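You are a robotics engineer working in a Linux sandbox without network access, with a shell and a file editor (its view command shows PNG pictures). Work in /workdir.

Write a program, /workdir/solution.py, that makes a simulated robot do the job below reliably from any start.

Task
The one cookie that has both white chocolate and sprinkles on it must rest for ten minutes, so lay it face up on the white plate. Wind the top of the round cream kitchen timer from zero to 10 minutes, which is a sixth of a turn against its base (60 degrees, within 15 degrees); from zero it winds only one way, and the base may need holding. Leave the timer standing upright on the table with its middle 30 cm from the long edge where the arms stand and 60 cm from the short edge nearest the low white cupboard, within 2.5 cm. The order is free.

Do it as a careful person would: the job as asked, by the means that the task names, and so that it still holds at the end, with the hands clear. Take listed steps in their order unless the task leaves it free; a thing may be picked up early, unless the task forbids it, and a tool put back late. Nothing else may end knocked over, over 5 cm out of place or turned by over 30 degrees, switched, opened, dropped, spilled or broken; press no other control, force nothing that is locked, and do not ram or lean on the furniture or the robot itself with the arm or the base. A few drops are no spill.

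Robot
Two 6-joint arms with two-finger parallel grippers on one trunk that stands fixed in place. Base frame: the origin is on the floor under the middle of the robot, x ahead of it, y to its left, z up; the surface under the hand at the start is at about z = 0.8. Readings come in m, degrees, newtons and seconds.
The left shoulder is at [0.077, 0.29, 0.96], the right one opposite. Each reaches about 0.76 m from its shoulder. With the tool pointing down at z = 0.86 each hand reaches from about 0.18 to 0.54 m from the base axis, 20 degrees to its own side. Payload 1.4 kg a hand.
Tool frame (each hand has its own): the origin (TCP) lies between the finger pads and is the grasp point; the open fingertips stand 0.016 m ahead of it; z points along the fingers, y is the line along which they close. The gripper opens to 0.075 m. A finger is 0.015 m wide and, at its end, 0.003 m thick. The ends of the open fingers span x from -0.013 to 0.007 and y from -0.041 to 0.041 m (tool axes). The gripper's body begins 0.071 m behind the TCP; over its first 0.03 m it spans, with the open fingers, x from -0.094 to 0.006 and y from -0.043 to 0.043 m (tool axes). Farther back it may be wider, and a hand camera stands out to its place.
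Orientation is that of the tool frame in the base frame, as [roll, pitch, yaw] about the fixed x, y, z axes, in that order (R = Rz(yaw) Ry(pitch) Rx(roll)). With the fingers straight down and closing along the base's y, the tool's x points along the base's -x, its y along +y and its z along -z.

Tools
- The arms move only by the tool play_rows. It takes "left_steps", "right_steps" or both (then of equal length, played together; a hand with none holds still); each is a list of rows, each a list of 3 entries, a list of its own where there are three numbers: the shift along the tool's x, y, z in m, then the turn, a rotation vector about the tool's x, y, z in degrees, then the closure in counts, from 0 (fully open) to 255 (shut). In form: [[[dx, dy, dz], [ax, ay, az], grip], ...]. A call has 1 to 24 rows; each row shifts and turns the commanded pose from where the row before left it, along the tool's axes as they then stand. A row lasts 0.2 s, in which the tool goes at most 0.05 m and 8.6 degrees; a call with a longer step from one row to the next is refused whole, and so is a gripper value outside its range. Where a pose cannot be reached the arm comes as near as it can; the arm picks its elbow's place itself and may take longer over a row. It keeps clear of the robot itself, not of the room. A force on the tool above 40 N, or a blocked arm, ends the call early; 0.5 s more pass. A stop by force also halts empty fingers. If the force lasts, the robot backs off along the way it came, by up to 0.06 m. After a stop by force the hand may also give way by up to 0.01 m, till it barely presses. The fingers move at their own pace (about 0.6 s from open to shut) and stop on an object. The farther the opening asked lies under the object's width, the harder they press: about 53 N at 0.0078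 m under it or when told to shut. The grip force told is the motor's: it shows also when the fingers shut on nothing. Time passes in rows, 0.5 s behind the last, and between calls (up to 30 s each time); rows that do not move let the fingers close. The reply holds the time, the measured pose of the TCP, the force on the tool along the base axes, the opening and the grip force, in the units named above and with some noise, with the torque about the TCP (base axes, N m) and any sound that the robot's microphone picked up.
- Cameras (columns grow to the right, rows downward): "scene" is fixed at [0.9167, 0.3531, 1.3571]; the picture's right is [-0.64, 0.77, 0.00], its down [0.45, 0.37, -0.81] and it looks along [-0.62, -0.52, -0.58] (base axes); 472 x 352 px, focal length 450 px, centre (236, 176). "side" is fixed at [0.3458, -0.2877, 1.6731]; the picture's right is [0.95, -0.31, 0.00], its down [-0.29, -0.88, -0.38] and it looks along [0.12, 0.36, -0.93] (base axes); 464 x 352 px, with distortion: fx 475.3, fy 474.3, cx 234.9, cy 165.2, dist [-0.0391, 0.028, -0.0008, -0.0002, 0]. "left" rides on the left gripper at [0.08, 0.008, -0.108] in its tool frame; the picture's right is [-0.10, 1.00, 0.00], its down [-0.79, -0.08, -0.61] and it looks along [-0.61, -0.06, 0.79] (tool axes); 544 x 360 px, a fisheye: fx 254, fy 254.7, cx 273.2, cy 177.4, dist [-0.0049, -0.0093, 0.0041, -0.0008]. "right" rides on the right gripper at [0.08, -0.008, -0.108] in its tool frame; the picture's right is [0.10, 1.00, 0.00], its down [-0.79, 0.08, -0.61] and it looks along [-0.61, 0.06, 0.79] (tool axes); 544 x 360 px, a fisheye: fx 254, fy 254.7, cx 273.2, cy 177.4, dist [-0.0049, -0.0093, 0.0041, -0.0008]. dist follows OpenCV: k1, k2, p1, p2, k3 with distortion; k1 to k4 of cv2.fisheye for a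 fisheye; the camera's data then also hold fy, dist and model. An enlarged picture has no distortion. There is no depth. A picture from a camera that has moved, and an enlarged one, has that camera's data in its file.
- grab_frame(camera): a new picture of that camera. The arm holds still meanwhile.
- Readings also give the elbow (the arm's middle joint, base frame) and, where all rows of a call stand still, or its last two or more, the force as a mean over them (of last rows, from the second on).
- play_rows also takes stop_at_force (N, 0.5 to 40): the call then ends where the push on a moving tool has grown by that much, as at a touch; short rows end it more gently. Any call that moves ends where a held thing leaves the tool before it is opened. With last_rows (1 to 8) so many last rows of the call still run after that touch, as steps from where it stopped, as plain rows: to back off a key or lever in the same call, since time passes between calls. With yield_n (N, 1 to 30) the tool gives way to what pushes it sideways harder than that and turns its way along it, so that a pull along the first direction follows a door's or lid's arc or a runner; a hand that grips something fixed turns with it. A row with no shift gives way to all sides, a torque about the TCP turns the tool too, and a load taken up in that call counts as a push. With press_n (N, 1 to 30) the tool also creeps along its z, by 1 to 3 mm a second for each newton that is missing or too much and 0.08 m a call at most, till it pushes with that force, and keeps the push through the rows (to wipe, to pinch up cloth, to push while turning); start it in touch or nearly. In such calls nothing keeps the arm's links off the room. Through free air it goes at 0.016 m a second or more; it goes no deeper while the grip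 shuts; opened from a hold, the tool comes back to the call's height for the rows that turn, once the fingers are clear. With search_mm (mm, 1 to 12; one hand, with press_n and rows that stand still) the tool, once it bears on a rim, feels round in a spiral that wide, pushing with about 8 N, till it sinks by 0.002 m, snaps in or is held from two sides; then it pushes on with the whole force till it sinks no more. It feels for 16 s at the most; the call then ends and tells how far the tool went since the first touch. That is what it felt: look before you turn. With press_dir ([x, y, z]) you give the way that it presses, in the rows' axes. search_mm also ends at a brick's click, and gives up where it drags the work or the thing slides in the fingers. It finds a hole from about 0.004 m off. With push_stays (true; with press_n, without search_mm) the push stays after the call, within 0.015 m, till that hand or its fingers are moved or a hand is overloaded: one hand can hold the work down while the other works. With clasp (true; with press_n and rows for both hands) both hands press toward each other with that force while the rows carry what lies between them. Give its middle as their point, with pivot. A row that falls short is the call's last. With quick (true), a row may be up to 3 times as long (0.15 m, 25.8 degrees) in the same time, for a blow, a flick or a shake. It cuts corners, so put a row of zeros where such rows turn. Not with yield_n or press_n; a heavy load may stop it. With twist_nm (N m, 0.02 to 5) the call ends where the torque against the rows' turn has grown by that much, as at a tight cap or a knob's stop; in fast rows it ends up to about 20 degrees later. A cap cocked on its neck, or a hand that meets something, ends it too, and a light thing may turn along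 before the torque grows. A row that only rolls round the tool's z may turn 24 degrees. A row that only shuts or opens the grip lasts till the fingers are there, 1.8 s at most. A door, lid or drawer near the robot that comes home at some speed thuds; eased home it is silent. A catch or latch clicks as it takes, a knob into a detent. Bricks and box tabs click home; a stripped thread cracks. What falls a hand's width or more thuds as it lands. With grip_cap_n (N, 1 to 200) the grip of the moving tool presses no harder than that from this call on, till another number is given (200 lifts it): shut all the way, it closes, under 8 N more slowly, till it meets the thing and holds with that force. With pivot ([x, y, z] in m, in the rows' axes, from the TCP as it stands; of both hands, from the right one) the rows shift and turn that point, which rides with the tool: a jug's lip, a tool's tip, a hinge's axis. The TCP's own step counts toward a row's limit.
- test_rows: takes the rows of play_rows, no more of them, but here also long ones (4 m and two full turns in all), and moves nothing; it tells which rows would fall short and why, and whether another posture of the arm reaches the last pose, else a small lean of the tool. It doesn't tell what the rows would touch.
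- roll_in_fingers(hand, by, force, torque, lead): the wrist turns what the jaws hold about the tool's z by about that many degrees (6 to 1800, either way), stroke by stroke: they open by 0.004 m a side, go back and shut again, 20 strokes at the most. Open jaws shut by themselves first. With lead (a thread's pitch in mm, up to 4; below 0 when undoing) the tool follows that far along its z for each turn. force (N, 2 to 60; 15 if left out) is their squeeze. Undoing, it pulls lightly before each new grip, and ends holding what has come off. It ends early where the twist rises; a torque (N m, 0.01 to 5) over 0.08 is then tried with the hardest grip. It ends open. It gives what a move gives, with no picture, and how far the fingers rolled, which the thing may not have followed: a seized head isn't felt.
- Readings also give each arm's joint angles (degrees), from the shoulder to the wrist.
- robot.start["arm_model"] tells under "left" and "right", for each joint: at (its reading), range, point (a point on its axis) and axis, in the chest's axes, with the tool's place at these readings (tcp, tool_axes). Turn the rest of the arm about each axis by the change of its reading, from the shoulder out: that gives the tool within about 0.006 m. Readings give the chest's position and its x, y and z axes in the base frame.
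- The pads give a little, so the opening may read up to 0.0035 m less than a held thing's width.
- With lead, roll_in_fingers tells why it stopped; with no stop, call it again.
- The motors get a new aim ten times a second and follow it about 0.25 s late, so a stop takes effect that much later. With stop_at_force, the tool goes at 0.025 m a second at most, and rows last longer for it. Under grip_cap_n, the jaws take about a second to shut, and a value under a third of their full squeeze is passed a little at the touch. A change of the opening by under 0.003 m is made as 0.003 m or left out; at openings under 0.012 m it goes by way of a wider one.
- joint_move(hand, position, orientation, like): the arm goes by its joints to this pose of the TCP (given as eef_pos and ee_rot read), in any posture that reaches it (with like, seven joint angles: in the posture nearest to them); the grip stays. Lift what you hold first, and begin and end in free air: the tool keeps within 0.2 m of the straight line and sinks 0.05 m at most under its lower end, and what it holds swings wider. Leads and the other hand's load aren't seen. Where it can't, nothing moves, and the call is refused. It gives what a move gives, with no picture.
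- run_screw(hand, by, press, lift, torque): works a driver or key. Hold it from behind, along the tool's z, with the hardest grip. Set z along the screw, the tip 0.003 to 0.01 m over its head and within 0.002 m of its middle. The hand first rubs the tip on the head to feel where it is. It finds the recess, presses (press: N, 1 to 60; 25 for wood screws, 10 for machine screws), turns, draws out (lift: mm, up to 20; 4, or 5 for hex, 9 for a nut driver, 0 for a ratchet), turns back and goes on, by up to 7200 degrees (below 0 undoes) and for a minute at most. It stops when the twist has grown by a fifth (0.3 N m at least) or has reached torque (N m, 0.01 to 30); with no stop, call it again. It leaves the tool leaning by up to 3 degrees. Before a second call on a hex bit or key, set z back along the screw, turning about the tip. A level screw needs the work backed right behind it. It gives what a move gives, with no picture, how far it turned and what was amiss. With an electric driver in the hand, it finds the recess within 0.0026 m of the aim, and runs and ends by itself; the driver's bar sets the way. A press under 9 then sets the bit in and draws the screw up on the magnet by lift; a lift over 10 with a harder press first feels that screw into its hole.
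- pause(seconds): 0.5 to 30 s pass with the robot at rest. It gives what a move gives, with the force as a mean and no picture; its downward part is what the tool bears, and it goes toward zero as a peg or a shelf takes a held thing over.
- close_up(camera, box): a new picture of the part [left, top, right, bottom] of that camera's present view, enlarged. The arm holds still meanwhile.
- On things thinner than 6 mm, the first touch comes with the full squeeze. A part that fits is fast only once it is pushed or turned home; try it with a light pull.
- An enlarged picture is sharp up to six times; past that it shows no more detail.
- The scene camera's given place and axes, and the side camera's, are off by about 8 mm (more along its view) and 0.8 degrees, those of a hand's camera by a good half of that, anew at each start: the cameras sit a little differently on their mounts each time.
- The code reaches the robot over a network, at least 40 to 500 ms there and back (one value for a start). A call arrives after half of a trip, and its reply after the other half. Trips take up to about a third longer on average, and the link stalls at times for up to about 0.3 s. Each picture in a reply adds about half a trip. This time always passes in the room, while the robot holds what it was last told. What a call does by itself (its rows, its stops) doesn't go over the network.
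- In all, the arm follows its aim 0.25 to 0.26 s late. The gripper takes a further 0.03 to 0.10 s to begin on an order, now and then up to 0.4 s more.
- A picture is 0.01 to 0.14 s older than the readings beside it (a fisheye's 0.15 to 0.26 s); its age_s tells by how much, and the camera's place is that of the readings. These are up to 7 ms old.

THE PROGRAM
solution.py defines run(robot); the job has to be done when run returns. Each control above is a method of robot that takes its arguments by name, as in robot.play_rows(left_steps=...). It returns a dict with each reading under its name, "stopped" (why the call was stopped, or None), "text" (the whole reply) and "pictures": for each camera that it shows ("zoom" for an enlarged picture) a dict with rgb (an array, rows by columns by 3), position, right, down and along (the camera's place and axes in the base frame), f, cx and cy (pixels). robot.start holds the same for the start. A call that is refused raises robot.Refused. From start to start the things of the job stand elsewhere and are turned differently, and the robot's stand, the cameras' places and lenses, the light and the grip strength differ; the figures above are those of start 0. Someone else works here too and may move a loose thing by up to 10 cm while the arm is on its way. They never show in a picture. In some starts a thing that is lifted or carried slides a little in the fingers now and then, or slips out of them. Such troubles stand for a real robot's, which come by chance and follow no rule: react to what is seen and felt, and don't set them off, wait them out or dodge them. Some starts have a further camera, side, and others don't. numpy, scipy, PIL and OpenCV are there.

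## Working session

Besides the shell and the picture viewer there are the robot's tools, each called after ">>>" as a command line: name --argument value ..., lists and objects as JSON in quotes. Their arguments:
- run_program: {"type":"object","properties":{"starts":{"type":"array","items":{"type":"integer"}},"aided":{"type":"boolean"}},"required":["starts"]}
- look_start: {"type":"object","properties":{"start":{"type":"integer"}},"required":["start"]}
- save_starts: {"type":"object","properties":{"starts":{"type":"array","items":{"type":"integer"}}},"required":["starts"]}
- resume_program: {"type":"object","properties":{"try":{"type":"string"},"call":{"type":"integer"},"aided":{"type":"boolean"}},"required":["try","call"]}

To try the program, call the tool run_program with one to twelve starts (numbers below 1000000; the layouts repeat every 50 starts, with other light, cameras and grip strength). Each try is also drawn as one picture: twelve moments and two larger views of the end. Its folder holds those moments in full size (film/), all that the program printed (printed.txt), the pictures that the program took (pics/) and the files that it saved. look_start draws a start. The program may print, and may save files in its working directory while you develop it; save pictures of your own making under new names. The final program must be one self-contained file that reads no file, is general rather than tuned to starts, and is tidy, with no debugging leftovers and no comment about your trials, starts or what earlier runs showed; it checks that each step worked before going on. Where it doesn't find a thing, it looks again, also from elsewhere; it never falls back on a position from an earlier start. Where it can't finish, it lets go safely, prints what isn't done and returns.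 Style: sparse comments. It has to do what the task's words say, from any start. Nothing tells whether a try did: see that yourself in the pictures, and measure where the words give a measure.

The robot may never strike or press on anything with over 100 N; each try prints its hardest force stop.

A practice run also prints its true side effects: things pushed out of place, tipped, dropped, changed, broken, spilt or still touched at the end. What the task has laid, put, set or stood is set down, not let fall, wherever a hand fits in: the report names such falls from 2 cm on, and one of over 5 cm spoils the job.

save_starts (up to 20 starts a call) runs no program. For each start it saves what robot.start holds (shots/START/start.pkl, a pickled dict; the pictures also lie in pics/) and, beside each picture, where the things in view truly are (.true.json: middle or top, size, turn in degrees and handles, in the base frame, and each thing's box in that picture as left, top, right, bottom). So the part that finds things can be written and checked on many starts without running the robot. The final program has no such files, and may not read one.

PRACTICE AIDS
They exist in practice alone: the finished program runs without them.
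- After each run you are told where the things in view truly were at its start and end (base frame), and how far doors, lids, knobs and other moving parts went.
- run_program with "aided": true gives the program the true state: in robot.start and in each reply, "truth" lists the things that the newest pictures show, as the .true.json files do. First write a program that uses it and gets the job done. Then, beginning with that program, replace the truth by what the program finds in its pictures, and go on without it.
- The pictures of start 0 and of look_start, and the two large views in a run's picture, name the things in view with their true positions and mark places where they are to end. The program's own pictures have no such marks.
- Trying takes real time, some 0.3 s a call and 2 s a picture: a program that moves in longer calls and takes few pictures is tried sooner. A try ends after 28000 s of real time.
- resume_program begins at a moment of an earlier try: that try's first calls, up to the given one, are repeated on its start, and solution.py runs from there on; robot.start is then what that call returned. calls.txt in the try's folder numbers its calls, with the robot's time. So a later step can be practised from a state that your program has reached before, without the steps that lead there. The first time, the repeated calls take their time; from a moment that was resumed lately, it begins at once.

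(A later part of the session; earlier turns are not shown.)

```bash
cd /workdir && cat src/e_job.py | sed -n 1,330p
```

```text
TIMER_HEIGHT, DIAL_GRIP, DIAL_SLACK = 0.062, 0.043, 0.016
PLATE_RADIUS, PLATE_HEIGHT, PLATE_FLOOR = 0.085, 0.02, 0.005
COOKIE_RADIUS, COOKIE_HEIGHT = 0.027, 0.01
HOVER_Z = TABLE_Z + 0.085
FROM_LONG_EDGE, FROM_SHORT_EDGE = 0.30, 0.60
WINDING = 63  # a little over a sixth of a turn, as the timer starts to run down at once
GIVE = 2  # degrees that the hand turns before the dial follows
PRESS = 15  # newtons
RUN_DOWN = 360 / 3600
STAND, LAY, WIND = 'stand the timer at its place', 'lay the cookie on the plate', 'wind the timer'

# The left hand's places for looking at the table: position, heading, tilt. The right hand's mirror them.
LOOKOUTS = (((0.36, 0.10, 0.98), -40, 3), ((0.48, 0.16, 0.99), -10, 15), ((0.37, 0.31, 0.98), 35, 3))


class Way(collections.namedtuple('Way', 'cost arm spot heading tilt')):
    """How a hand comes down on a spot."""

    def stance(self, spot):
        """The pose in which the fingers' lowest corners are level with this spot and the pads straddle it."""
        sine, cosine = math.sin(math.radians(self.tilt)), math.cos(math.radians(self.tilt))
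        return (spot + UP * (0.016 * cosine + 0.005 * sine) - toward(self.heading) * (0.002 + 0.008 * sine),
                tool_axes(self.heading, self.tilt))

    def hover(self):
        return self.stance(np.r_[self.spot[:2], HOVER_Z] - toward(self.heading) * (0.015 + 0.0008 * self.tilt))

    def resembles(self, other):
        return self.arm is other.arm and abs(wrap(self.heading - other.heading)) < 25


def awkwardness(way, things):
    """The cost of a way; infinite if the arm can't come that way, or would touch something."""
    (low, R), (high, _) = way.stance(way.spot), way.hover()
    room = min(way.arm.room(low, R), way.arm.room(high, R))
    if room < 2:
        return math.inf
    gap = min(clearance(low + (high - low) * part, R, things) for part in (0, 0.3, 0.6))
    if gap < 0.002:
        return math.inf
    return ((max(20 - room, 0) / 8) ** 2 + (4 / room) ** 2 + (max(0.025 - gap, 0) / 0.007) ** 2
            + ((way.tilt - 20) / 40) ** 2 + (wrap(way.heading - azimuth(way.spot - way.arm.foot)) / 70) ** 2)


def grasps(arm, spot, slack, things):
    """The usable ways onto a spot, or up to `slack` short of it."""
    headings = azimuth(spot - arm.foot) + np.arange(-90, 91, 10)
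    for heading, tilt, short in itertools.product(headings, range(10, 67, 4), {0, slack / 2, slack}):
        way = Way(0, arm, spot - toward(heading) * short, heading, tilt)
        cost = awkwardness(way, things) + (short / 0.008) ** 2
        if cost < math.inf:
            yield way._replace(cost=cost)


def cheapest(ways):
    return min((way for way in ways if way.cost < math.inf), key=lambda way: way.cost, default=None)


def easiest(takes, puts, tipping, turn_cost):
    """The best pair of a way to take a thing and a way to put it, which tips it by so many degrees at most."""
    if not takes or not puts:
        return None
    a, b = (np.array([(way.cost, way.arm.sign, way.heading, way.tilt) for way in ways]).T for ways in (takes, puts))
    hands, turns, tips = b[1:, None] - a[1:, :, None]
    cost = a[0][:, None] + b[0] + turn_cost(turns) + abs(tips) / 3
    cost[(hands != 0) | (abs(tips) > tipping)] = math.inf
    i, j = np.unravel_index(cost.argmin(), cost.shape)
    return (takes[i], puts[j]) if cost[i, j] < math.inf else None


def distance_to_line(point, a, b):
    part = np.clip((point - a)[:2] @ (b - a)[:2] / (apart(a, b) ** 2 + 1e-9), 0, 1)
    return apart(point, a + (b - a) * part)


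def plate_height(out):
    return np.interp(out, [0.035, PLATE_RADIUS], [PLATE_FLOOR, PLATE_HEIGHT])


def around(point, reach):
    return point[0] - reach, point[0] + reach, point[1] - reach, point[1] + reach


class Job:
    def __init__(self, robot):
        self.robot = robot
        self.left, self.right = self.arms = Arm(robot, 'left'), Arm(robot, 'right')
        self.scene_error = np.zeros(6)
        self.pattern = self.area = self.goal = None
        self.timer = self.plate = self.cookie = self.cookie_seen_from = None
        self.zero = self.wound = 0
        self.read_at = None
        self.failed, self.vain_searches = [], 0
        self.todo = [STAND, LAY, WIND]

    def clock(self):
        return self.robot.pause(seconds=0.5)['time_s']

    def failures(self, point):
        """The ways in which a hand has come to this place for nothing."""
        return [way for way in self.failed if apart(way.spot, point) < 0.025]

    def doubted(self, point):
        return len(self.failures(point)) > 1

    # Looking

    def scene(self):
        view = View(self.robot.grab_frame(camera='scene')['pictures']['scene'], 'scene')
        red = blur(view.rgb[..., 0].astype(np.float32), 1)
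        view.clear = cv2.erode((red > 0.35 * np.percentile(red, 75)).astype(np.float32), np.ones((5, 5)))
        return view.moved(self.scene_error)

    def look(self, arm):
        """A picture from the hand, which also corrects the arm's pose where it shows enough of the table."""
        view = arm.mounted(arm.picture())
        change, agree = max((register(view.moved(arm.error()), self.pattern, np.zeros(6), reaches, spread_of(1, 0.004))
                             for reaches in ((12, 5), (26, 12, 5))), key=lambda fit: fit[1])
        if agree >= 20:
            arm.learn(view.levers, arm.error() + change)
        return view.moved(arm.error())

    def close_up(self, view, point, radius):
        """An enlarged picture of what lies round this point, or None if it is not in view."""
        middle, size = view.project(point), np.array(view.rgb.shape[1::-1])
        if (middle < 0).any() or (middle >= size).any():
            return None
        half = max(view.f[0] * radius / np.linalg.norm(point - view.pos), 20)
        box = np.r_[(middle - half).clip(0), np.minimum(middle + half, size)].astype(int).tolist()
        zoom = View(self.robot.close_up(camera=view.camera, box=box)['pictures']['zoom'], view.camera)
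        zoom.pos, zoom.R = view.pos, view.R @ view.given_R.T @ zoom.R
        return zoom

    def lookouts(self, arm):
        aside = (0, -1, 1)[self.vain_searches % 3]
        for (x, y, z), heading, tilt in LOOKOUTS:
            y, heading = (y + 0.03 * aside) * arm.sign, (heading + 15 * aside) * arm.sign
            arm.move(np.array([x, y, z]), tool_axes(heading, tilt))
            yield
        arm.park()

    def survey(self):
        """Ties the pictures of both hands and the scene camera together, and measures from the table's edges."""
        shots = []
        for arm in self.arms:
            shots.append([arm.picture() for _ in self.lookouts(arm)])
            arm.find_mount(shots[-1])
        scene = self.scene()
        fits = [rough_fits([arm.mounted(view) for view in own], scene) for arm, own in zip(self.arms, shots)]
        if not all(fits):
            self.vain_searches += 1
            raise Setback("the hands' pictures do not fit the scene camera's")
        views, errors = zip(*fits[0], *fits[1], (scene, np.zeros(6)))

        def samples(arm, errors):
            return [(view.levers, error) for view, error in zip(views, errors) if view.camera == arm.side]

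        def prior(x):
            rests = np.vstack([fit_offsets(samples(arm, x))[1] for arm in self.arms]) / spread_of(0.3, 0.002)
            return np.r_[rests.ravel(), x[:-1, 3:].ravel() / 0.005, x[-1] / spread_of(0.8, 0.008)]

        errors = adjust(views, errors, prior)
        posed = [view.moved(error) for view, error in zip(views, errors)]
        found = table_corner(posed)
        if not found:
            self.vain_searches += 1
            raise Setback('the edges of the table were not found')
        for arm in self.arms:
            for sample in samples(arm, errors):
                arm.learn(*sample)
        self.scene_error, self.pattern = errors[-1], mosaic(posed)
        corner, slant = found
        self.goal = corner + FROM_LONG_EDGE * toward(slant) + FROM_SHORT_EDGE * toward(slant + 90)
        self.area = corner[0], corner[0] + 0.68, corner[1], corner[1] + 0.88

    def sight_timer(self, view, guess):
        """The timer's foot and its enlarged picture, if it stands about there."""
        zoom = self.close_up(view, guess + UP * 0.035, 0.056)
        if zoom:
            likeness, foot = fit_timer(zoom, guess, 0.002 if view.camera == 'scene' else 0.008)
            if likeness > 0.45:
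                return foot, zoom
        return None

    def find_timer(self, view):
        guesses = pale_discs(view, self.area, 0.029, 0.055, 0.04)
        if self.timer is not None:
            guesses = [self.timer] + sorted(guesses, key=lambda guess: apart(guess, self.timer) > 0.13)
        for guess in sorted(guesses, key=self.doubted):
            seen = self.sight_timer(view, guess)
            if seen:
                foot, zoom = seen
                self.zero = zero_likeness(zoom, foot).argmax()
                return np.r_[foot[:2], TABLE_Z]
        return None

    def find_plate(self, view):
        found = pale_discs(view, self.area, PLATE_RADIUS, PLATE_HEIGHT, 0.28)
        return found[0] if found else None

    def sight_plate(self, view):
        """The plate's middle, if it shows near its last place from under a hand."""
        found = pale_discs(view, around(self.plate, 0.23), PLATE_RADIUS, PLATE_HEIGHT, 0.3, half=True)
        return next((place for place in found if apart(place, self.plate) < 0.12), None)

    def on_floor(self, point):
        """The point, at the height of the table or the plate there."""
        out = math.inf if self.plate is None else apart(point, self.plate)
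        return np.r_[point[:2], TABLE_Z + (plate_height(out) if out < PLATE_RADIUS + 0.01 else 0)]

    def sight_cookie(self, view, guess, least, whole=False):
        """The middle of the cookie, if its topping shows that plainly about there (and, if asked, all of it)."""
        zoom = self.close_up(view, guess, 0.06)
        if zoom:
            points, rim, topping = cookie_scores(zoom, around(guess, 0.06), 0.001, guess[2])
            topping = cv2.dilate(topping, np.ones((9, 9)))
            rim = np.where((topping > least) & (apart(points, guess) < 0.025), np.nan_to_num(rim), 0)
            middle = np.r_[points.reshape(-1, 3)[rim.argmax(), :2], guess[2]]
            if rim.max() > 0.15 and (not whole or cookie_likeness(zoom, middle) > 0.23):
                return middle
        return None

    def find_cookie(self, view):
        self.cookie_seen_from = view.pos
        if self.cookie is not None and not self.doubted(self.cookie):
            seen = self.sight_cookie(view, self.on_floor(self.cookie), 0.22)
            if seen is not None:
                return seen
        points, rim, topping = cookie_scores(view, self.area, 0.002, TABLE_Z + 0.002)
        for guess in sorted(peaks(np.minimum(rim * 0.7, topping), points, 0.11, 0.03)[:4], key=self.doubted):
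            seen = self.sight_cookie(view, self.on_floor(guess), 0.25, whole=True)
            if seen is not None:
                return seen
        return None

    def views(self):
        yield self.scene()
        for arm in self.arms:
            for _ in self.lookouts(arm):
                yield self.look(arm)

    def find_things(self):
        """Looks with the scene camera and, for what that doesn't show, with the hands."""
        missing = {'plate': self.find_plate, 'timer': self.find_timer, 'cookie': self.find_cookie}
        for view in self.views():
            for name, find in list(missing.items()):
                place = find(view)
                if place is not None:
                    setattr(self, name, place)
                    del missing[name]
            if not missing:
                break
        for arm in self.arms:
            arm.park()
        if missing:
            self.vain_searches += 1
            raise Setback('not found: ' + ', '.join(missing))

    # Handling

    def obstacles(self, *names):
        sizes = {'timer': (TIMER_RADIUS, TIMER_HEIGHT), 'plate': (PLATE_RADIUS, PLATE_HEIGHT),
                 'cookie': (COOKIE_RADIUS, COOKIE_HEIGHT)}
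        return [(getattr(self, name), *sizes[name]) for name in names]

    def ways(self, arms, spot, slack, *beside):
        """The usable ways onto a spot; those like one that has failed there cost more."""
        things, failed = self.obstacles(*beside), self.failures(spot)
        return [way._replace(cost=way.cost + 3 * sum(map(way.resembles, failed)))
                for arm in arms for way in grasps(arm, spot, slack, things)]

    def dial_ways(self, arms, foot, slack):
        return self.ways(arms, foot + UP * DIAL_GRIP, slack, 'plate', 'cookie')

    def meet_timer(self, arm):
        """Sights the timer from the hand, and reckons the hand's place from it until the next look."""
        seen = self.sight_timer(self.look(arm), self.timer)
        if not seen or apart(seen[0], self.timer) > 0.025:
            raise Setback('the timer is no longer where it was')
        arm.rest[3:] += self.timer - seen[0]
        return seen

    def take_timer(self, way):
        """Closes in on the dial by sight and grips it. Gives the way, which may change at the edge of reach."""
        arm = way.arm
        self.failed.append(way)
        arm.glide(*way.hover())
        for back in (0.035, 0, 0):
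            self.meet_timer(arm)
            if arm.room(*way.stance(way.spot)) < 8:
                way = cheapest(filter(way.resembles, self.dial_ways([arm], self.timer, DIAL_SLACK)))
                if not way:
                    raise Setback('the timer cannot be reached from this side')
            arm.settle(*way.stance(way.spot + (UP / 3 - toward(way.heading)) * back),
                       within=0.004 if back else 0.0025, step=0.012)
        arm.fingers(0, cap=45)
        if abs(arm.opening - 0.059) > 0.007:
            raise Setback('the fingers did not close on the dial')
        self.failed.clear()
        return way

    def release(self, arm, opening=OPEN):
        arm.fingers(opening)
        pos, R = arm.pose()
        arm.move(np.r_[pos[:2] - 0.03 * R[:2, 2], HOVER_Z + 0.02], R, 0.015)
        arm.grip = 0

    def carry_timer(self):
        """Stands the timer at its place, turning its mark toward the left arm as far as that comes easily."""
        def turn_cost(by):
            off = abs(wrap(self.zero + self.wound + by - azimuth(self.left.foot - self.goal)))
            return ((off - 40).clip(0) / 40) ** 2 + (by / 150) ** 2

        if apart(self.cookie, self.goal) < 0.08 or apart(self.plate, self.goal) < PLATE_RADIUS + TIMER_RADIUS:
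            raise Blocked('the place for the timer is not free')
        puts = self.dial_ways(self.arms, self.goal, 0)
        pair = easiest(self.dial_ways(self.arms, self.timer, DIAL_SLACK), puts, 0, turn_cost)
        if not pair:
            raise Blocked('the timer is out of reach')
        take = self.take_timer(pair[0])
        take, put = easiest([take], puts, 4, turn_cost) or pair
        arm, short = take.arm, apart(take.spot, self.timer)
        over_plate = distance_to_line(self.plate, self.timer, self.goal) < PLATE_RADIUS + TIMER_RADIUS
        lift = UP * (0.034 if over_plate or take.tilt > 55 else 0.018)
        self.read_at = None
        pos, R = arm.pose()
        arm.settle(pos + lift, R, within=0.005, step=0.007)
        pos, R = put.stance(put.spot - toward(put.heading) * short)
```

```bash
cd /workdir && cat src/e_job.py | sed -n 330,700p; cat dev/mk.sh; cat solution.py | tail -40
```

```text
        pos, R = put.stance(put.spot - toward(put.heading) * short)
        arm.glide(pos + lift, R)
        self.timer = self.goal
        seen = self.sight_timer(self.look(arm), self.goal + lift)
        if seen:
            pos = arm.pose()[0] + self.goal - seen[0]
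        arm.touch_down(pos, R)
        self.release(arm)

    def take_cookie(self, way):
        """Closes in by sight, rests the fingertips on either side of the cookie and pinches it."""
        arm, across = way.arm, toward(way.heading + 90)

        def sighted(least=0.1, within=0.025):
            seen = self.sight_cookie(self.look(arm), self.cookie, least)
            if seen is None or apart(seen, self.cookie) > within:
                raise Setback('the cookie is no longer where it was')
            return seen

        self.failed.append(way)
        arm.glide(*way.hover())
        # The hand sees it at a slant, which tells its bearing well and its distance badly.
        cookie = self.cookie + across * (across @ (sighted(0.18, 0.018) - self.cookie))
        arm.settle(*way.stance(cookie + UP * 0.022), within=0.004, step=0.012)
        sighted()
        arm.touch_down(*way.stance(cookie))
        if way.tilt < 40:  # with more lean the camera is now too low to see the topping
            sighted()
        if arm.pose()[0][2] > way.stance(cookie)[0][2] + 0.005:
            raise Setback('something is under the fingers')
        arm.pinch(0.058, 0.047)
        if not arm.holding():
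            raise Setback('the fingers did not close on the cookie')
        self.failed.clear()
        return cookie

    def range_cookie(self):
        """Finds how high the cookie lies: at which point of the first line of sight a hand sees it too."""
        way = cheapest(self.ways(self.arms, self.cookie, 0, 'timer'))
        if not way:
            raise Blocked('the cookie is out of reach')
        way.arm.glide(*way.hover())
        view, ray = self.look(way.arm), self.cookie_seen_from - self.cookie
        guesses = [self.cookie + ray / ray[2] * (TABLE_Z + height - self.cookie[2])
                   for height in np.arange(0, 0.025, 0.004)]
        fits = [(guess, self.sight_cookie(view, guess, 0.18)) for guess in guesses]
        fits = [fit for fit in fits if fit[1] is not None]
        way.arm.park()
        if not fits:
            self.failed.append(way)
            raise Setback('the cookie is no longer where it was')
        return min(fits, key=lambda fit: apart(*fit))[0]

    def slide_cookie(self):
        """Pushes the cookie from the plate's rim toward its middle, with the fingertips just clear of the plate."""
        outward = toward(azimuth(self.cookie - self.plate))
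        spots = [self.plate + outward * out + UP * (plate_height(out + 0.008) + 0.003)
                 for out in np.linspace(apart(self.cookie, self.plate) + COOKIE_RADIUS + 0.025, 0.04, 8)]
        things = self.obstacles('timer')
        way = cheapest(way._replace(cost=way.cost + awkwardness(way._replace(spot=spots[-1]), things))
                       for way in self.ways(self.arms, spots[0], 0, 'timer'))
        if not way:
            raise Blocked("the plate's rim is out of reach")
        self.failed.append(way)
        way.arm.glide(*way.hover())
        self.look(way.arm)
        way.arm.fingers(0.02)
        for spot in [spots[0] + UP * 0.02] + spots:
            way.arm.settle(*way.stance(spot), within=0.003, step=0.01)
        self.release(way.arm, 0.02)

    def lay_cookie(self):
        def easiest_with(takes):
            arms = [arm for arm in self.arms if any(take.arm is arm for take in takes)]
            pair = easiest(takes, self.ways(arms, self.plate + UP * PLATE_FLOOR, 0.02, 'timer'), 24,
                           lambda by: (by / 100) ** 2)
            if not pair:
                raise Blocked('no hand can bring the cookie to the plate')
            return pair

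        if apart(self.cookie, self.plate) < PLATE_RADIUS + 0.045:
            self.cookie = self.range_cookie()
            if apart(self.cookie, self.plate) < PLATE_RADIUS + 0.007 and self.cookie[2] > TABLE_Z + 0.002:
                return self.slide_cookie()
        take, put = easiest_with(self.ways(self.arms, self.cookie, 0, 'timer', 'plate'))
        arm = take.arm
        cookie = self.take_cookie(take)
        high = TABLE_Z + PLATE_HEIGHT + 0.013
        arm.settle(*take.stance(np.r_[cookie[:2], high]), within=0.005, step=0.007)
        if not arm.holding():
            raise Setback('the cookie has come loose in the fingers')
        for _ in range(3):
            dip = COOKIE_RADIUS * math.sin(math.radians(abs(put.tilt - take.tilt)))
            arm.glide(*put.stance(np.r_[put.spot[:2], high + dip]))
            plate = self.sight_plate(self.scene())
            if plate is None:
                plate = self.sight_plate(self.look(arm))
            if plate is None or apart(plate, self.plate) < 0.012:
                break
            self.plate = plate
            put = easiest_with([take])[1]
        self.cookie = put.spot
        arm.touch_down(*put.stance(put.spot))
        self.release(arm, arm.opening + 0.01)

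    def read_dial(self):
        """Reads how far the dial is wound, from a side that shows the mark on the base. False if no side does."""
        arm = self.left
        ways = [Way(0, arm, self.timer, heading, tilt) for heading in range(-120, 121, 10) for tilt in (30, 40, 50)]
        ways = [way for way in ways if arm.room(*way.hover()) > 10]
        mark = self.zero + self.wound
        while ways:
            way = min(ways, key=lambda w: max(abs(wrap(w.heading + 180 - mark)), 20) + w.tilt / 10
                      + abs(wrap(w.heading - azimuth(self.timer - arm.foot))) / 10)
            ways = [other for other in ways if abs(other.heading - way.heading) > 45]
            arm.glide(*way.hover())
            foot, zoom = self.meet_timer(arm)
            mark_seen = find_mark(zoom, foot)
            if mark_seen is not None:
                readings = np.arange(-8, 112)
                zeros = (round(mark_seen) - readings) % 360
                best = zero_likeness(zoom, foot)[zeros].argmax()
                self.zero, self.wound, self.read_at = zeros[best], readings[best], self.clock()
                return True
        return False

    def twist_dial(self, by):
        """Turns the dial clockwise. The hand presses down meanwhile, so that the table holds the base."""
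        arm, things = self.left, self.obstacles('plate', 'cookie')
        way = cheapest(way._replace(cost=way.cost + awkwardness(way._replace(heading=way.heading - by), things))
                       for way in self.dial_ways([arm], self.timer, 0))
        if not way:
            raise Blocked('there is no room to wind the timer')
        self.take_timer(way)
        self.zero, self.wound, self.read_at = self.zero - by, self.wound + by, None
        pos, R = arm.pose()
        sweep = by + math.copysign(GIVE, by)
        turns = [turn(-UP * math.radians(angle)) for angle in np.linspace(0, sweep, math.ceil(abs(sweep) / 12) + 1)]
        path = [(self.timer + Q @ (pos - self.timer), Q @ R, PRESS) for Q in turns]
        arm.bear_down(path + [path[-1], (*path[-1][:2], 0)])
        self.release(arm)

    def wind(self):
        for _ in range(4):
            if not self.read_dial():
                self.zero = azimuth(self.timer - self.left.foot) - self.wound  # the mark must be on the far side
                return self.carry_timer()
            if abs(self.wound - WINDING) <= 7:
                return
            self.twist_dial(WINDING - self.wound)

    def let_go(self):
        """Sets down what a hand still holds, opens it and takes it away."""
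        for arm in self.arms:
            if arm.grip:
                arm.read(self.robot.pause(seconds=1))
                pos, R = arm.pose()
                if arm.opening > 0.045:
                    with contextlib.suppress(Setback):
                        arm.touch_down(np.r_[pos[:2], TABLE_Z], R)
                self.release(arm)
            arm.park()

    def review(self):
        """Looks at the table and notes what is left to do."""
        self.let_go()
        if self.goal is None:
            self.survey()
        self.find_things()
        showing = 0 if self.read_at is None else self.wound - RUN_DOWN * (self.clock() - self.read_at)
        done = {STAND: apart(self.timer, self.goal) < (0.012 if self.wound > 30 else 0.009),
                LAY: apart(self.cookie, self.plate) < 0.04,
                WIND: abs(showing - 60) <= 10}
        self.todo = [step for step in done if not done[step]]

    def work(self):
        """Looks anew after each step and goes on with one that is left. One that keeps failing lets the others by."""
        actions = {STAND: self.carry_timer, LAY: self.lay_cookie, WIND: self.wind}
        blocked, tries = [], collections.Counter()
        for _ in range(20):
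            try:
                self.review()
                steps = [step for step in self.todo if step not in blocked]
                if not steps:
                    return
                step = min(steps, key=lambda step: tries[step] // 5)
                tries[step] += 1
                actions[step]()
                blocked = []
            except Blocked as reason:
                print(f'Cannot {step} now: {reason}.')
                blocked.append(step)
            except Setback as setback:
                print(f'Looking again: {setback}.')


def run(robot):
    job = Job(robot)
    try:
        job.work()
    except robot.Refused as refusal:
        print(f'A call was refused: {refusal}')
    with contextlib.suppress(Setback, robot.Refused):
        job.let_go()
    print(f'Not done: {", ".join(job.todo)}.' if job.todo else 'Done.')
cd /workdir; cat src/a_base.py src/b_reg.py src/c_find.py src/d_arm.py src/e_job.py > solution.py
[ "$1" = final ] || cat dev/trace.py >> solution.py
for f in "$@"; do [ -f "dev/$f.py" ] && cat "dev/$f.py" >> solution.py; done
python -c "import ast;ast.parse(open('/workdir/solution.py').read())"
def run(robot):
    def f(g):
        r = robot.play_rows(right_steps=[[[0, 0, 0], [0, 0, 0], g]], grip_cap_n=200)
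        print('%.1f' % (75 * (1 - g / 255)), r['time_s'], r['right_opening'], r['right_finger_force'], r.get('heard'), r['stopped'])
        return r
    print(robot.start['right_opening'], robot.start['time_s'])
    f(78)
    r = robot.pause(seconds=2); print(r['right_opening'], r['right_finger_force'], r.get('heard'))
```

```bash
cd /workdir && sh dev/mk.sh final && ls runs | tail -5 && cat dev/t_sq2.py && sed -n 100,125p runs/071_start135/calls.txt | cut -c1-200; cat runs/072*/printed.txt; grep -n "fingers\|pinch" runs/071_start135/trace.txt | head -40
```

```text
071_start139
071_start150
071_start151
071_start153
072_start135
import glob,re,sys,numpy as np
rows=[];free=[]
for f in sorted(glob.glob('runs/0[4-7]*/trace.txt')):
    L=open(f).read().split('\n')
    for i,l in enumerate(L):
        if ' pinch(' in l and 'Setback' not in l:
            j=i+1; S=[]
            while 'fingers(' in L[j]:
                m=re.search(r'fingers\(\w+, ([\d.]+)\).* o([\d.]+)/([\d.]+)',L[j]); S.append([float(x) for x in m.groups()]); j+=1
            if len(S)%3: continue
            after=[]
            while j<len(L) and 'fingers(' not in L[j]:
                m=re.search(r' o[\d.]+/([\d.]+)',L[j])
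                if m: after.append(float(m[1]))
                j+=1
            B=[(S[k+1][1],S[k+2][1],S[k+2][2],S[k+1][2]) for k in range(0,len(S),3)]
            free+= [(b[0]-b[1],b[2]) for b in B[:-1]]
            rows.append((f[5:-10],B,after))
print(len(rows))
for n,B,a in sorted(rows,key=lambda r:-r[1][-1][2]):
    if B[-1][2]>5.2 or (len(B)>1 and B[-2][2]>0.6): print(n,' '.join('%.1f>%.1f/%.1f'%b[:3] for b in B[-3:]),'| then',a[:2],a[-1:])
F=np.array([r[1][-1][2] for r in rows]); print(np.percentile(F,[0,10,25,50,75,90,100]))
print(np.histogram(F,[0,2.5,3,3.5,4,4.5,5,6,7,8,10,20]))
free=np.array(free); print(np.histogram(free[:,1],[0,.3,.6,1,1.5,2,2.6])); print(np.percentile(free[:,0],[0,2,10,50,90,98,100]))
print(np.percentile([r[1][-1][1] for r in rows],[0,10,25,50,75,90,100]))
100 183.4 s play_rows
101 184.5 s play_rows
102 185.9 s play_rows
103 187.4 s play_rows
104 188.5 s play_rows
105 189.4 s play_rows
106 190.3 s play_rows
107 191.2 s play_rows
108 192.3 s play_rows
109 193.8 s play_rows
110 194.9 s play_rows
111 196.0 s play_rows
112 196.9 s play_rows
113 197.8 s play_rows
114 199.2 s play_rows
115 201.0 s play_rows
116 202.7 s pause
117 204.0 s play_rows
118 205.4 s play_rows
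119 206.7 s play_rows
120 208.0 s play_rows
121 209.3 s play_rows
122 210.4 s play_rows
123 212.3 s play_rows
124 214.6 s play_rows
125 214.8 s grab_frame
0.0541 199.2
52.1 201.0 0.0524 0.1 crash stopped in row 1 (right hand): the held thing left the tool; the commanded pose is now the measured one
0.0524 0.1 None
55: 46  98.9     fingers(left, 0) @ ([430.1, 67.7, 860.8] R(h-41.7 t21.5 r0.1)) o60.9/42.3 f[-2.5, 1.7, -0.8]
75: 63 127.7   fingers(left, 0.075) @ ([472.0, 116.3, 861.5] R(h-3.6 t22.4 r-0.1)) o74.8/0.0 f[-4.4, 2.9, 0.7]
114: 92 169.2     pinch(right, 0.058, 0.047) !! Setback('the right arm was stopped: stopped in row 1 (right hand): the held thing left the tool; the commanded pose is now the measured one')
115: 92 169.2       fingers(right, 0.065) @ ([387.6, -161.8, 818.6] R(h23.2 t22.4 r-0.2)) o65.3/1.6 f[-0.5, -0.1, 3.5]
116: 93 172.9       fingers(right, 0.061) @ ([387.6, -161.6, 818.6] R(h23.2 t22.4 r-0.2)) o61.2/0.1 f[0.1, -1.2, 3.0]
117: 94 174.0       fingers(right, 0.059) @ ([387.6, -161.5, 818.6] R(h23.4 t22.4 r-0.1)) o58.1/0.0 f[0.8, 0.7, 1.7]
118: 95 175.5       fingers(right, 0.064) @ ([387.6, -161.5, 818.6] R(h23.4 t22.4 r-0.1)) o64.3/0.2 f[0.3, -0.5, 1.9]
119: 96 176.6       fingers(right, 0.060) @ ([387.6, -161.4, 818.5] R(h23.4 t22.5 r-0.1)) o60.2/0.0 f[1.1, 0.7, 2.4]
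120: 97 178.0       fingers(right, 0.058) @ ([387.6, -161.4, 818.5] R(h23.3 t22.5 r-0.2)) o57.1/0.0 f[0.7, 1.0, 2.2]
121: 98 179.4       fingers(right, 0.063) @ ([388.3, -162.6, 819.0] R(h23.2 t22.5 r-0.5)) o63.2/0.0 f[-0.1, 0.3, 3.6]
122: 99 180.5       fingers(right, 0.059) @ ([388.1, -162.3, 818.9] R(h23.2 t22.5 r-0.4)) o59.2/0.0 f[-1.5, -0.7, 2.2]
123:100 182.0       fingers(right, 0.057) @ ([388.2, -162.3, 818.9] R(h23.2 t22.5 r-0.4)) o56.1/0.0 f[0.8, 0.0, 2.8]
124:101 183.4       fingers(right, 0.062) @ ([388.9, -164.0, 819.1] R(h23.0 t22.4 r-0.8)) o61.9/0.1 f[0.2, -1.7, 1.6]
125:102 184.5       fingers(right, 0.058) @ ([388.3, -162.9, 819.0] R(h23.3 t22.5 r-0.4)) o57.8/0.0 f[1.1, 0.2, 2.8]
126:103 185.9       fingers(right, 0.055) @ ([388.1, -162.7, 818.7] R(h23.3 t22.5 r-0.3)) o54.7/0.1 f[-1.5, -1.7, 2.5]
127:104 187.4       fingers(right, 0.061) @ ([388.8, -163.9, 819.0] R(h23.0 t22.5 r-0.8)) o60.9/0.0 f[0.6, -2.3, 2.0]
128:105 188.5       fingers(right, 0.057) @ ([388.4, -162.8, 818.9] R(h23.2 t22.6 r-0.4)) o56.8/0.1 f[-0.2, -0.3, 1.5]
129:106 189.4       fingers(right, 0.055) @ ([388.2, -162.8, 818.6] R(h23.2 t22.5 r-0.3)) o53.7/0.2 f[-2.1, -1.1, 2.5]
130:107 190.3       fingers(right, 0.060) @ ([388.8, -164.0, 819.1] R(h23.0 t22.5 r-0.8)) o60.5/0.2 f[0.6, -0.8, 3.4]
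131:108 191.2       fingers(right, 0.056) @ ([388.4, -162.8, 819.0] R(h23.2 t22.6 r-0.4)) o56.4/0.0 f[0.1, -0.7, 2.0]
132:109 192.3       fingers(right, 0.054) @ ([388.1, -162.6, 818.7] R(h23.2 t22.5 r-0.3)) o53.7/0.0 f[-0.8, -0.9, 2.2]
133:110 193.8       fingers(right, 0.059) @ ([388.9, -164.0, 819.1] R(h23.0 t22.5 r-0.8)) o59.5/0.0 f[2.7, -0.4, 0.9]
134:111 194.9       fingers(right, 0.055) @ ([388.3, -163.1, 818.8] R(h23.2 t22.6 r-0.5)) o55.4/0.0 f[0.3, -0.4, 2.2]
135:112 196.0       fingers(right, 0.053) @ ([388.2, -163.0, 818.6] R(h23.1 t22.6 r-0.4)) o53.0/2.4 f[-2.0, -1.8, 1.9]
136:113 196.9       fingers(right, 0.058) @ ([388.4, -163.2, 818.7] R(h23.1 t22.6 r-0.5)) o57.8/0.0 f[-1.6, -1.2, 2.5]
137:114 197.8       fingers(right, 0.054) @ ([388.3, -163.0, 818.7] R(h23.1 t22.6 r-0.4)) o54.1/0.0 f[-2.0, -1.5, 2.0]
138:115 199.2       fingers(right, 0.052) !! Setback('the right arm was stopped: stopped in row 1 (right hand): the held thing left the tool; the commanded pose is now the measured one')
147:122 209.3 fingers(right, 0.075) @ ([386.4, -166.5, 819.2] R(h23.0 t21.5 r-1.0)) o75.1/0.1 f[-1.8, -0.4, -0.6]
216:171 309.9 lay_cookie() !! Setback('the fingers did not close on the cookie')
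217:171 309.9   take_cookie(W(right c0.2 [395.5, -155.5, 800.0] h-7 t22)) !! Setback('the fingers did not close on the cookie')
241:194 342.6     pinch(right, 0.058, 0.047)
242:194 342.6       fingers(right, 0.065) @ ([390.2, -162.9, 818.9] R(h-6.8 t22.2 r-0.1)) o64.9/0.1 f[-0.2, 0.3, 1.7]
243:195 346.3       fingers(right, 0.061) @ ([390.2, -163.6, 818.8] R(h-6.9 t22.1 r-0.2)) o60.9/0.0 f[-3.4, -1.3, 1.3]
244:196 347.2       fingers(right, 0.059) @ ([390.4, -163.4, 819.0] R(h-6.9 t22.2 r-0.1)) o58.1/0.0 f[1.2, -0.3, 2.2]
245:197 348.1       fingers(right, 0.064) @ ([390.2, -162.4, 818.9] R(h-6.9 t22.2 r-0.1)) o63.9/0.0 f[-1.4, -0.2, 1.4]
246:198 349.0       fingers(right, 0.060) @ ([390.1, -162.5, 818.9] R(h-6.8 t22.2 r-0.1)) o59.8/0.0 f[0.3, -1.4, 2.3]
247:199 350.4       fingers(right, 0.057) @ ([390.1, -162.6, 818.9] R(h-6.8 t22.2 r-0.2)) o57.1/0.1 f[0.5, -0.2, 2.3]
248:200 351.9       fingers(right, 0.063) @ ([389.7, -162.5, 818.9] R(h-6.8 t22.0 r0.0)) o62.9/0.0 f[-0.1, -0.3, 1.7]
249:201 352.8       fingers(right, 0.059) @ ([389.8, -162.9, 819.0] R(h-6.8 t21.9 r-0.1)) o59.2/0.0 f[-1.4, -0.1, 1.8]
250:202 354.2       fingers(right, 0.057) @ ([389.3, -162.5, 819.0] R(h-6.7 t21.9 r-0.2)) o56.1/0.1 f[-1.1, -0.1, 1.0]
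```

```bash
cd /workdir && cat dev/trace.py | head -80; cat dev/mkres.py; cat src/a_base.py | head -30
```

```text
import pickle, time, functools, traceback
LOG, LINES = [], []
class Rec:
    def __init__(self, robot):
        self._r = robot; self.start = robot.start; self.Refused = robot.Refused; self.t = 0; LOG.append(('start', {}, robot.start))
    def __getattr__(self, name):
        f = getattr(self._r, name)
        def g(**kw):
            r = f(**kw); LOG.append((name, kw, r)); CLOCK[0] = r.get('time_s', CLOCK[0])
            if r.get('heard'): LINES.append('HEARD %s' % r['heard']); print('heard', r['heard'], len(LOG) - 1)
            return r
        return g
CLOCK = [0]; DEPTH = [0]; VIEWS = {}
def _s(x):
    if isinstance(x, View): return 'V%d' % _keep(x)
    if isinstance(x, Arm): return x.side
    if isinstance(x, Way): return 'W(%s c%.1f %s h%.0f t%.0f)' % (x.arm.side, x.cost, _s(x.spot), x.heading, x.tilt)
    if isinstance(x, np.ndarray) and x.shape == (3, 3): return 'R(h%.1f t%.1f r%.1f)' % (azimuth(x[:, 1]) - 90, math.degrees(math.acos(-x[2, 2])), math.degrees(math.asin(x[2, 1])))
    if isinstance(x, np.ndarray): return str((x * 1000).round(1).tolist()) if x.size < 7 else 'arr'
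    if isinstance(x, (float, np.floating)): return '%.3f' % x
    if isinstance(x, (list, tuple)): return '(' + ' '.join(_s(y) for y in x[:6]) + ')'
    return 'f' if callable(x) else str(x)
def _keep(v):
    VIEWS.setdefault(id(v), (len(VIEWS), v)); return VIEWS[id(v)][0]
def _trace(owner, name, post=None):
    f = owner[name] if isinstance(owner, dict) else getattr(owner, name)
    @functools.wraps(f)
    def g(*a, **k):
        at = len(LINES); LINES.append('%3d %5.1f %s%s(%s)' % (len(LOG), CLOCK[0], '  ' * DEPTH[0], name, ', '.join(_s(x) for x in a if not isinstance(x, Job)))); DEPTH[0] += 1
        try:
            r = f(*a, **k); LINES[at] += ('' if r is None else ' -> ' + _s(r)) + (' ' + post(*a) if post else ''); return r
        except Exception as e:
            LINES[at] += ' !! %r' % e; raise
        finally: DEPTH[0] -= 1
    if isinstance(owner, dict): owner[name] = g
    else: setattr(owner, name, g)
_pose = lambda a, *_: '@ %s o%.1f/%.1f f%s' % (_s(a.pose()), a.opening * 1000, a.squeeze, LOG[-1][2].get(a.side + '_wrist_force'))
for _n in ('move', 'fingers', 'bear_down'): _trace(Arm, _n, _pose)
for _n in ('settle', 'glide', 'touch_down', 'park', 'pinch'): _trace(Arm, _n)
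_trace(Arm, 'find_mount', lambda a, v: _s(a.mount))
_trace(Job, 'survey', lambda j: 'goal %s offs %s' % (_s(j.goal), [np.degrees(a.offsets).round(1).tolist() for a in j.arms]))
_trace(Job, 'read_dial', lambda j: 'zero %s wound %s' % (j.zero, j.wound))
_trace(Job, 'look', lambda j, a: 'err ' + _s(a.error()[3:]) + ' rest ' + _s(a.rest[3:]) + ' n%d' % len(a.samples))
for _n in ('meet_timer', 'sight_timer', 'find_timer', 'find_plate', 'sight_plate', 'sight_cookie', 'find_cookie', 'find_things', 'take_cookie', 'range_cookie', 'slide_cookie', 'take_timer', 'carry_timer', 'lay_cookie', 'twist_dial', 'wind'): _trace(Job, _n)
for _n in ('fit_timer', 'find_mark'): _trace(globals(), _n)
_run = run
def run(robot):
    try: _run(Rec(robot))
    finally:
        open('trace.txt', 'w').write('\n'.join(LINES) + '\n')
        pickle.dump(LOG, open('log.pkl', 'wb')); pickle.dump({k: v.__dict__ for k, v in VIEWS.values()}, open('views.pkl', 'wb'))
import pickle,sys
s=pickle.load(open(f'/workdir/runs/{sys.argv[1]}/log.pkl','rb'))[0][2]
open('/workdir/dev/res.py','w').write(f'''
_MODEL = {s["arm_model"]!r}
_run2 = run
def run(robot):
    if 'left_eef_pos' not in robot.start: robot.start.update(robot.pause(seconds=0.5))
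    robot.start.setdefault('arm_model', _MODEL); robot.start.setdefault('chest position', {list(s["chest position"])!r})
    _run2(robot)
''')
"""Lays the sprinkled cookie on the plate, stands the timer at its place and winds it to ten minutes."""
import collections
import contextlib
import copy
import itertools
import math

import cv2
import numpy as np
from scipy.optimize import least_squares, minimize
from scipy.spatial.transform import Rotation

UP = np.array([0.0, 0.0, 1.0])
TABLE_Z = 0.8
STAND_REACH = 0.176
CELL = 0.0015


def unit(v):
    return v / np.linalg.norm(v, axis=-1, keepdims=True)


def turn(rotvec):
    return Rotation.from_rotvec(rotvec).as_matrix()


def rotvec(R):
    return Rotation.from_matrix(R).as_rotvec()
```

```bash
cd /workdir && python dev/t_sq2.py | tail -32; cat > solution.py <<'EOF'
def run(robot):
    def f(w):
        g = int(255 * (1 - w / 75))
        r = robot.play_rows(right_steps=[[[0, 0, 0], [0, 0, 0], g]], grip_cap_n=200)
        if r['stopped']: print('STOP', r['stopped'], r.get('heard'))
        return r['right_opening'] * 1000, r['right_finger_force'], r['time_s'], r['stopped']
    for w in (56, 56, 55.5, 55.5, 55, 55, 55, 55, 55, 54.6, 54.6, 54.6, 54.3, 54.3, 54.3, 54, 54, 54):
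        f(w + 4)
        a = f(w)
        b = f(a[0] - 2.3)
        print(w, 'pre %.1f/%.1f -> %.1f/%.1f  dt %.1f' % (a[0], a[1], b[0], b[1], b[2] - a[2]))
        if b[3]: break
EOF
```

```text
048_start37 60.1>57.1/0.0 59.1>56.4/2.1 58.4>56.1/3.7 | then [3.7, 4.1] [3.8]
055_start62 58.0>54.9/0.0 56.7>54.1/0.9 55.9>53.6/3.7 | then [4.1, 2.8] [3.0]
063_start180 58.0>55.2/0.0 57.2>54.2/1.5 56.2>54.0/3.7 | then [4.2, 3.8] [3.9]
048_start31 58.3>55.4/0.1 57.2>54.6/1.1 56.5>54.1/3.6 | then [2.4, 2.7] [2.7]
049_start64 59.0>56.2/0.2 58.0>55.1/0.9 57.2>54.7/3.6 | then [0.2, 0.2] [0.1]
055_start60 57.1>54.1/0.2 56.2>53.3/1.2 55.4>53.0/3.6 | then [3.2, 3.6] [2.8]
055_start66 56.4>53.7/0.1 55.4>52.7/2.5 54.7>52.4/3.6 | then [3.6, 3.6] [3.5]
056_start70 60.1>56.9/0.1 58.8>56.2/1.4 58.0>55.9/3.6 | then [4.0, 4.0] [4.2]
068_start107 60.1>57.0/0.1 59.0>56.1/1.2 58.1>55.9/3.6 | then [4.1, 3.4] [3.3]
044_start25 57.9>55.0/0.0 57.0>54.1/0.8 56.0>53.8/3.5 | then [2.6, 3.7] [3.1]
055_start67 60.1>57.1/0.1 59.0>56.3/1.0 58.3>56.0/3.5 | then [4.0, 3.8] [3.3]
057_start81 59.2>56.2/0.1 58.0>55.2/1.3 57.4>55.2/3.4 | then [3.4, 3.2] [3.2]
049_start55 55.9>52.9/0.0 54.8>52.1/1.0 54.0>51.6/3.3 | then [3.9, 4.1] [4.0]
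054_start53 58.5>55.8/0.1 56.4>53.7/1.7 55.8>53.4/3.3 | then [4.1, 4.0] [3.8]
057_start102 57.3>54.3/0.2 56.3>53.6/2.0 55.7>53.3/3.3 | then [3.8, 3.7] [3.4]
063_start173 58.0>54.9/0.1 56.9>54.1/1.2 55.9>53.6/3.3 | then [2.9, 3.6] [2.9]
068_start103 58.0>54.8/0.2 56.8>54.0/1.0 56.0>53.5/3.3 | then [3.9, 3.8] [3.9]
043_start17 59.9>57.0/0.1 59.1>56.2/1.1 58.3>55.9/3.2 | then [3.4, 3.2] [3.2]
063_start165 56.8>54.1/0.1 55.8>53.0/1.5 55.1>52.7/3.2 | then [3.3, 3.5] [3.6]
071_start131 57.8>54.7/0.1 56.6>53.8/0.9 55.7>53.6/3.2 | then [3.4, 3.7] [3.3]
043_start15 57.0>54.0/0.0 56.1>53.1/0.7 55.5>52.8/3.1 | then [2.5, 1.8] [2.1]
048_start32 57.7>54.6/0.1 56.6>54.0/1.4 56.0>53.8/3.1 | then [4.0, 3.1] [3.7]
057_start84 57.8>54.8/0.2 56.5>53.7/0.7 55.8>53.5/3.1 | then [3.2, 2.9] [3.2]
071_start139 56.8>54.1/0.0 55.8>53.0/0.9 55.1>52.7/2.9 | then [3.6, 2.8] [3.8]
057_start101 58.9>55.9/0.1 57.8>55.1/2.1 57.0>54.5/2.8 | then [3.5, 3.2] [3.3]
049_start64 52.6>52.6/0.0 51.5>48.6/0.8 49.7>46.8/1.9 | then [0.6, 0.2] [0.0]
[0.1 3.  3.3 3.7 4.2 4.6 9.2]
(array([ 2, 12, 35, 37, 34, 11,  3,  1,  5,  1,  0]), array([ 0. ,  2.5,  3. ,  3.5,  4. ,  4.5,  5. ,  6. ,  7. ,  8. , 10. ,
       20. ]))
(array([496,  39,  35,  38,  24,  27]), array([0. , 0.3, 0.6, 1. , 1.5, 2. , 2.6]))
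[0.  2.5 2.7 3.  3.1 3.2 3.4]
[46.8 52.6 52.9 53.7 55.7 56.  56.4]
```

>>> resume_program --try "071_start135" --call 114

```text
start 135: the program ran to its end; ended at 248 s after 42 calls; force stops 0; side effects: dipped cookie broken; picture: runs/073_start135/film.png
truly, at the start (base frame, m): sprinkled dipped cookie middle [0.396, -0.161, 0.804], turned 112.0 degrees; side plate middle [0.557, -0.13, 0.81], turned 75.0 degrees; dial middle [0.436, 0.063, 0.848], turned to 0.0 degrees (shut 0.0, open 355.0); kitchen timer middle [0.436, 0.063, 0.817], turned 157.0 degrees; pine work table top [0.72, 0.3, 0.8], turned -90.0 degrees; bent silver twist tie middle [0.377, -0.337, 0.801]; gold twist tie middle [0.53, -0.286, 0.801]; pink twist tie middle [0.53, -0.307, 0.801]; small steel spoon middle [0.606, 0.174, 0.805], turned -102.0 degrees; small glass bowl of sprinkles middle [0.563, 0.327, 0.815], turned -90.0 degrees; cream gift card middle [0.53, -0.375, 0.8], turned -4.0 degrees; near right dipped cookie middle [0.615, 0.26, 0.804], turned -90.0 degrees; sheet of baking paper middle [0.62, 0.294, 0.8], its own corners [[0.477, 0.373, 0.8], [0.478, 0.214, 0.8], [0.763, 0.215, 0.8], [0.762, 0.374, 0.8]], 100% lying open; far right dipped cookie middle [0.68, 0.251, 0.804], turned -90.0 degrees; pen middle [0.55, -0.45, 0.805], turned -2.0 degrees
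truly, at the end (base frame, m): sprinkled dipped cookie middle [7.6, -1.702, -59.996], turned 113.0 degrees; side plate middle [0.557, -0.13, 0.81], turned 75.0 degrees; dial middle [0.48, 0.116, 0.848], turned to -0.0 degrees (shut 0.0, open 355.0); kitchen timer middle [0.48, 0.116, 0.817], turned -165.0 degrees; pine work table top [0.72, 0.3, 0.8], turned -90.0 degrees; bent silver twist tie middle [0.377, -0.337, 0.801]; gold twist tie middle [0.53, -0.286, 0.801]; pink twist tie middle [0.53, -0.307, 0.801]; cream gift card middle [0.53, -0.375, 0.8], turned -4.0 degrees; pen middle [0.55, -0.45, 0.805], turned -2.0 degrees; pink gift card middle [0.72, -0.355, 0.8], turned -86.0 degrees; small glass bowl of sprinkles middle [0.563, 0.327, 0.815], turned -90.0 degrees; gift box middle [0.775, -0.18, 0.816], turned -94.0 degrees; box lid middle [0.775, -0.18, 0.832], turned -94.0 degrees; standing clear gift bag middle [0.755, -0.03, 0.85]; stirring spoon middle [0.475, 0.63, 0.807], turned -82.0 degrees
truly, parts that move: dial turns from 0 (shut) to 355 (open) degrees: 0 at the start, 0 to 0 on the way, -0 at the end
56 pre 55.8/0.0 -> 53.0/1.5  dt 0.9
56 pre 56.1/0.1 -> 53.0/1.2  dt 1.4
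55.5 pre 55.1/0.1 -> 53.0/4.3  dt 0.9
55.5 pre 55.8/0.1 -> 53.0/1.0  dt 1.4
55 pre 55.1/0.1 -> 53.0/4.2  dt 1.4
55 pre 54.7/0.1 -> 53.0/5.3  dt 1.4
55 pre 54.7/0.1 -> 52.7/5.7  dt 1.4
55 pre 54.7/0.1 -> 52.7/4.9  dt 1.5
55 pre 54.7/0.1 -> 53.0/6.5  dt 0.9
54.6 pre 54.7/0.0 -> 53.0/5.7  dt 1.4
54.6 pre 54.7/0.0 -> 53.0/5.6  dt 1.4
54.6 pre 54.7/0.1 -> 53.0/5.6  dt 1.4
54.3 pre 54.7/0.1 -> 53.0/5.6  dt 1.4
STOP stopped in row 1 (right hand): the held thing left the tool; the commanded pose is now the measured one crash
54.3 pre 54.1/0.1 -> 52.4/0.2  dt 2.0
```

```bash
cd /workdir && cat > solution.py <<'EOF'
def run(robot):
    def f(w, cap=200):
        g = int(255 * (1 - w / 75))
        r = robot.play_rows(right_steps=[[[0, 0, 0], [0, 0, 0], g]], grip_cap_n=cap)
        if r['stopped']: print('STOP', r['stopped'], r.get('heard'))
        return r['right_opening'] * 1000, r['right_finger_force'], r['time_s'], r['stopped']
    import random
    random.seed(1)
    for k in range(30):
        up, w = random.choice([57.2, 58, 59, 60, 61, 63, 66]), random.choice([55.2, 55.5, 55.8])
        u = f(up)
        a = f(w)
        if a[0] < 54.6: print('skip', a); continue
        b = f(a[0] - 2.3)
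        print('up %.1f:%.1f pre %.1f:%.1f -> %.1f/%.1f' % (up, u[0], w, a[0], b[0], b[1]))
        if b[3]: break
    for w in (55, 54.5, 54, 54):
        f(59); a = f(w); b = f(a[0] - 2.3, 3.5)
        print('cap pre %.1f -> %.1f/%.1f' % (a[0], b[0], b[1]))
        if b[3]: break
EOF
```

```text
(no output)
```

>>> resume_program --try "071_start135" --call 114

```text
start 135: the program ran to its end; ended at 314 s after 99 calls; force stops 0; side effects: dipped cookie broken; picture: runs/074_start135/film.png
truly, at the start (base frame, m): sprinkled dipped cookie middle [0.396, -0.161, 0.804], turned 112.0 degrees; side plate middle [0.557, -0.13, 0.81], turned 75.0 degrees; dial middle [0.436, 0.063, 0.848], turned to 0.0 degrees (shut 0.0, open 355.0); kitchen timer middle [0.436, 0.063, 0.817], turned 157.0 degrees; pine work table top [0.72, 0.3, 0.8], turned -90.0 degrees; bent silver twist tie middle [0.377, -0.337, 0.801]; gold twist tie middle [0.53, -0.286, 0.801]; pink twist tie middle [0.53, -0.307, 0.801]; small steel spoon middle [0.606, 0.174, 0.805], turned -102.0 degrees; small glass bowl of sprinkles middle [0.563, 0.327, 0.815], turned -90.0 degrees; cream gift card middle [0.53, -0.375, 0.8], turned -4.0 degrees; near right dipped cookie middle [0.615, 0.26, 0.804], turned -90.0 degrees; sheet of baking paper middle [0.62, 0.294, 0.8], its own corners [[0.477, 0.373, 0.8], [0.478, 0.214, 0.8], [0.763, 0.215, 0.8], [0.762, 0.374, 0.8]], 100% lying open; far right dipped cookie middle [0.68, 0.251, 0.804], turned -90.0 degrees; pen middle [0.55, -0.45, 0.805], turned -2.0 degrees
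truly, at the end (base frame, m): sprinkled dipped cookie middle [7.6, -1.702, -59.996], turned 114.0 degrees; side plate middle [0.557, -0.13, 0.81], turned 75.0 degrees; dial middle [0.48, 0.116, 0.848], turned to -0.0 degrees (shut 0.0, open 355.0); kitchen timer middle [0.48, 0.116, 0.817], turned -165.0 degrees; pine work table top [0.72, 0.3, 0.8], turned -90.0 degrees; bent silver twist tie middle [0.377, -0.337, 0.801]; gold twist tie middle [0.53, -0.286, 0.801]; pink twist tie middle [0.53, -0.307, 0.801]; cream gift card middle [0.53, -0.375, 0.8], turned -4.0 degrees; pen middle [0.55, -0.45, 0.805], turned -2.0 degrees; small glass bowl of sprinkles middle [0.563, 0.327, 0.815], turned -90.0 degrees; pink gift card middle [0.72, -0.355, 0.8], turned -86.0 degrees; gift box middle [0.775, -0.18, 0.816], turned -94.0 degrees; box lid middle [0.775, -0.18, 0.832], turned -94.0 degrees; standing clear gift bag middle [0.755, -0.03, 0.85]; stirring spoon middle [0.475, 0.63, 0.807], turned -82.0 degrees
truly, parts that move: dial turns from 0 (shut) to 355 (open) degrees: 0 at the start, 0 to 0 on the way, -0 at the end
up 58.0:57.8 pre 55.8:54.7 -> 52.7/5.2
up 66.0:65.6 pre 55.2:55.8 -> 53.0/2.0
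up 59.0:59.2 pre 55.2:55.1 -> 52.7/4.5
up 60.0:59.8 pre 55.5:55.8 -> 53.0/2.1
up 60.0:59.8 pre 55.8:55.8 -> 53.0/1.4
up 60.0:60.2 pre 55.2:55.1 -> 53.0/3.9
up 57.2:56.8 pre 55.5:56.8 -> 53.7/0.2
up 57.2:57.8 pre 55.5:54.7 -> 52.7/6.0
up 60.0:60.9 pre 55.8:55.8 -> 53.0/2.2
up 66.0:66.0 pre 55.2:55.1 -> 53.0/5.2
up 63.0:62.9 pre 55.5:55.8 -> 53.0/1.6
up 59.0:59.2 pre 55.8:56.1 -> 53.0/1.6
up 66.0:66.0 pre 55.2:55.1 -> 52.7/3.9
up 61.0:60.9 pre 55.2:54.7 -> 52.7/5.5
up 59.0:58.8 pre 55.2:54.7 -> 52.7/6.1
up 57.2:57.8 pre 55.2:54.7 -> 52.7/6.4
up 63.0:62.9 pre 55.8:55.8 -> 53.0/2.0
up 57.2:57.1 pre 55.5:57.1 -> 54.1/0.1
up 63.0:62.9 pre 55.2:54.7 -> 53.0/4.9
up 60.0:59.8 pre 55.8:55.8 -> 53.0/1.8
up 57.2:57.1 pre 55.8:57.1 -> 54.1/0.0
up 58.0:57.8 pre 55.5:54.7 -> 53.0/5.0
up 60.0:59.8 pre 55.8:55.8 -> 53.0/2.0
up 58.0:58.1 pre 55.5:55.1 -> 53.0/4.5
up 58.0:57.8 pre 55.8:54.7 -> 52.7/4.6
up 58.0:57.8 pre 55.5:54.7 -> 52.7/5.9
up 59.0:58.8 pre 55.2:56.1 -> 53.0/1.2
up 60.0:60.2 pre 55.8:56.1 -> 53.0/0.9
up 63.0:63.2 pre 55.2:55.4 -> 53.0/2.9
up 58.0:58.1 pre 55.8:54.7 -> 53.0/5.0
cap pre 54.7 -> 52.7/9.2
cap pre 54.7 -> 52.4/10.2
STOP stopped in row 1 (right hand): the held thing left the tool; the commanded pose is now the measured one crash
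cap pre 54.4 -> 52.7/0.1
```

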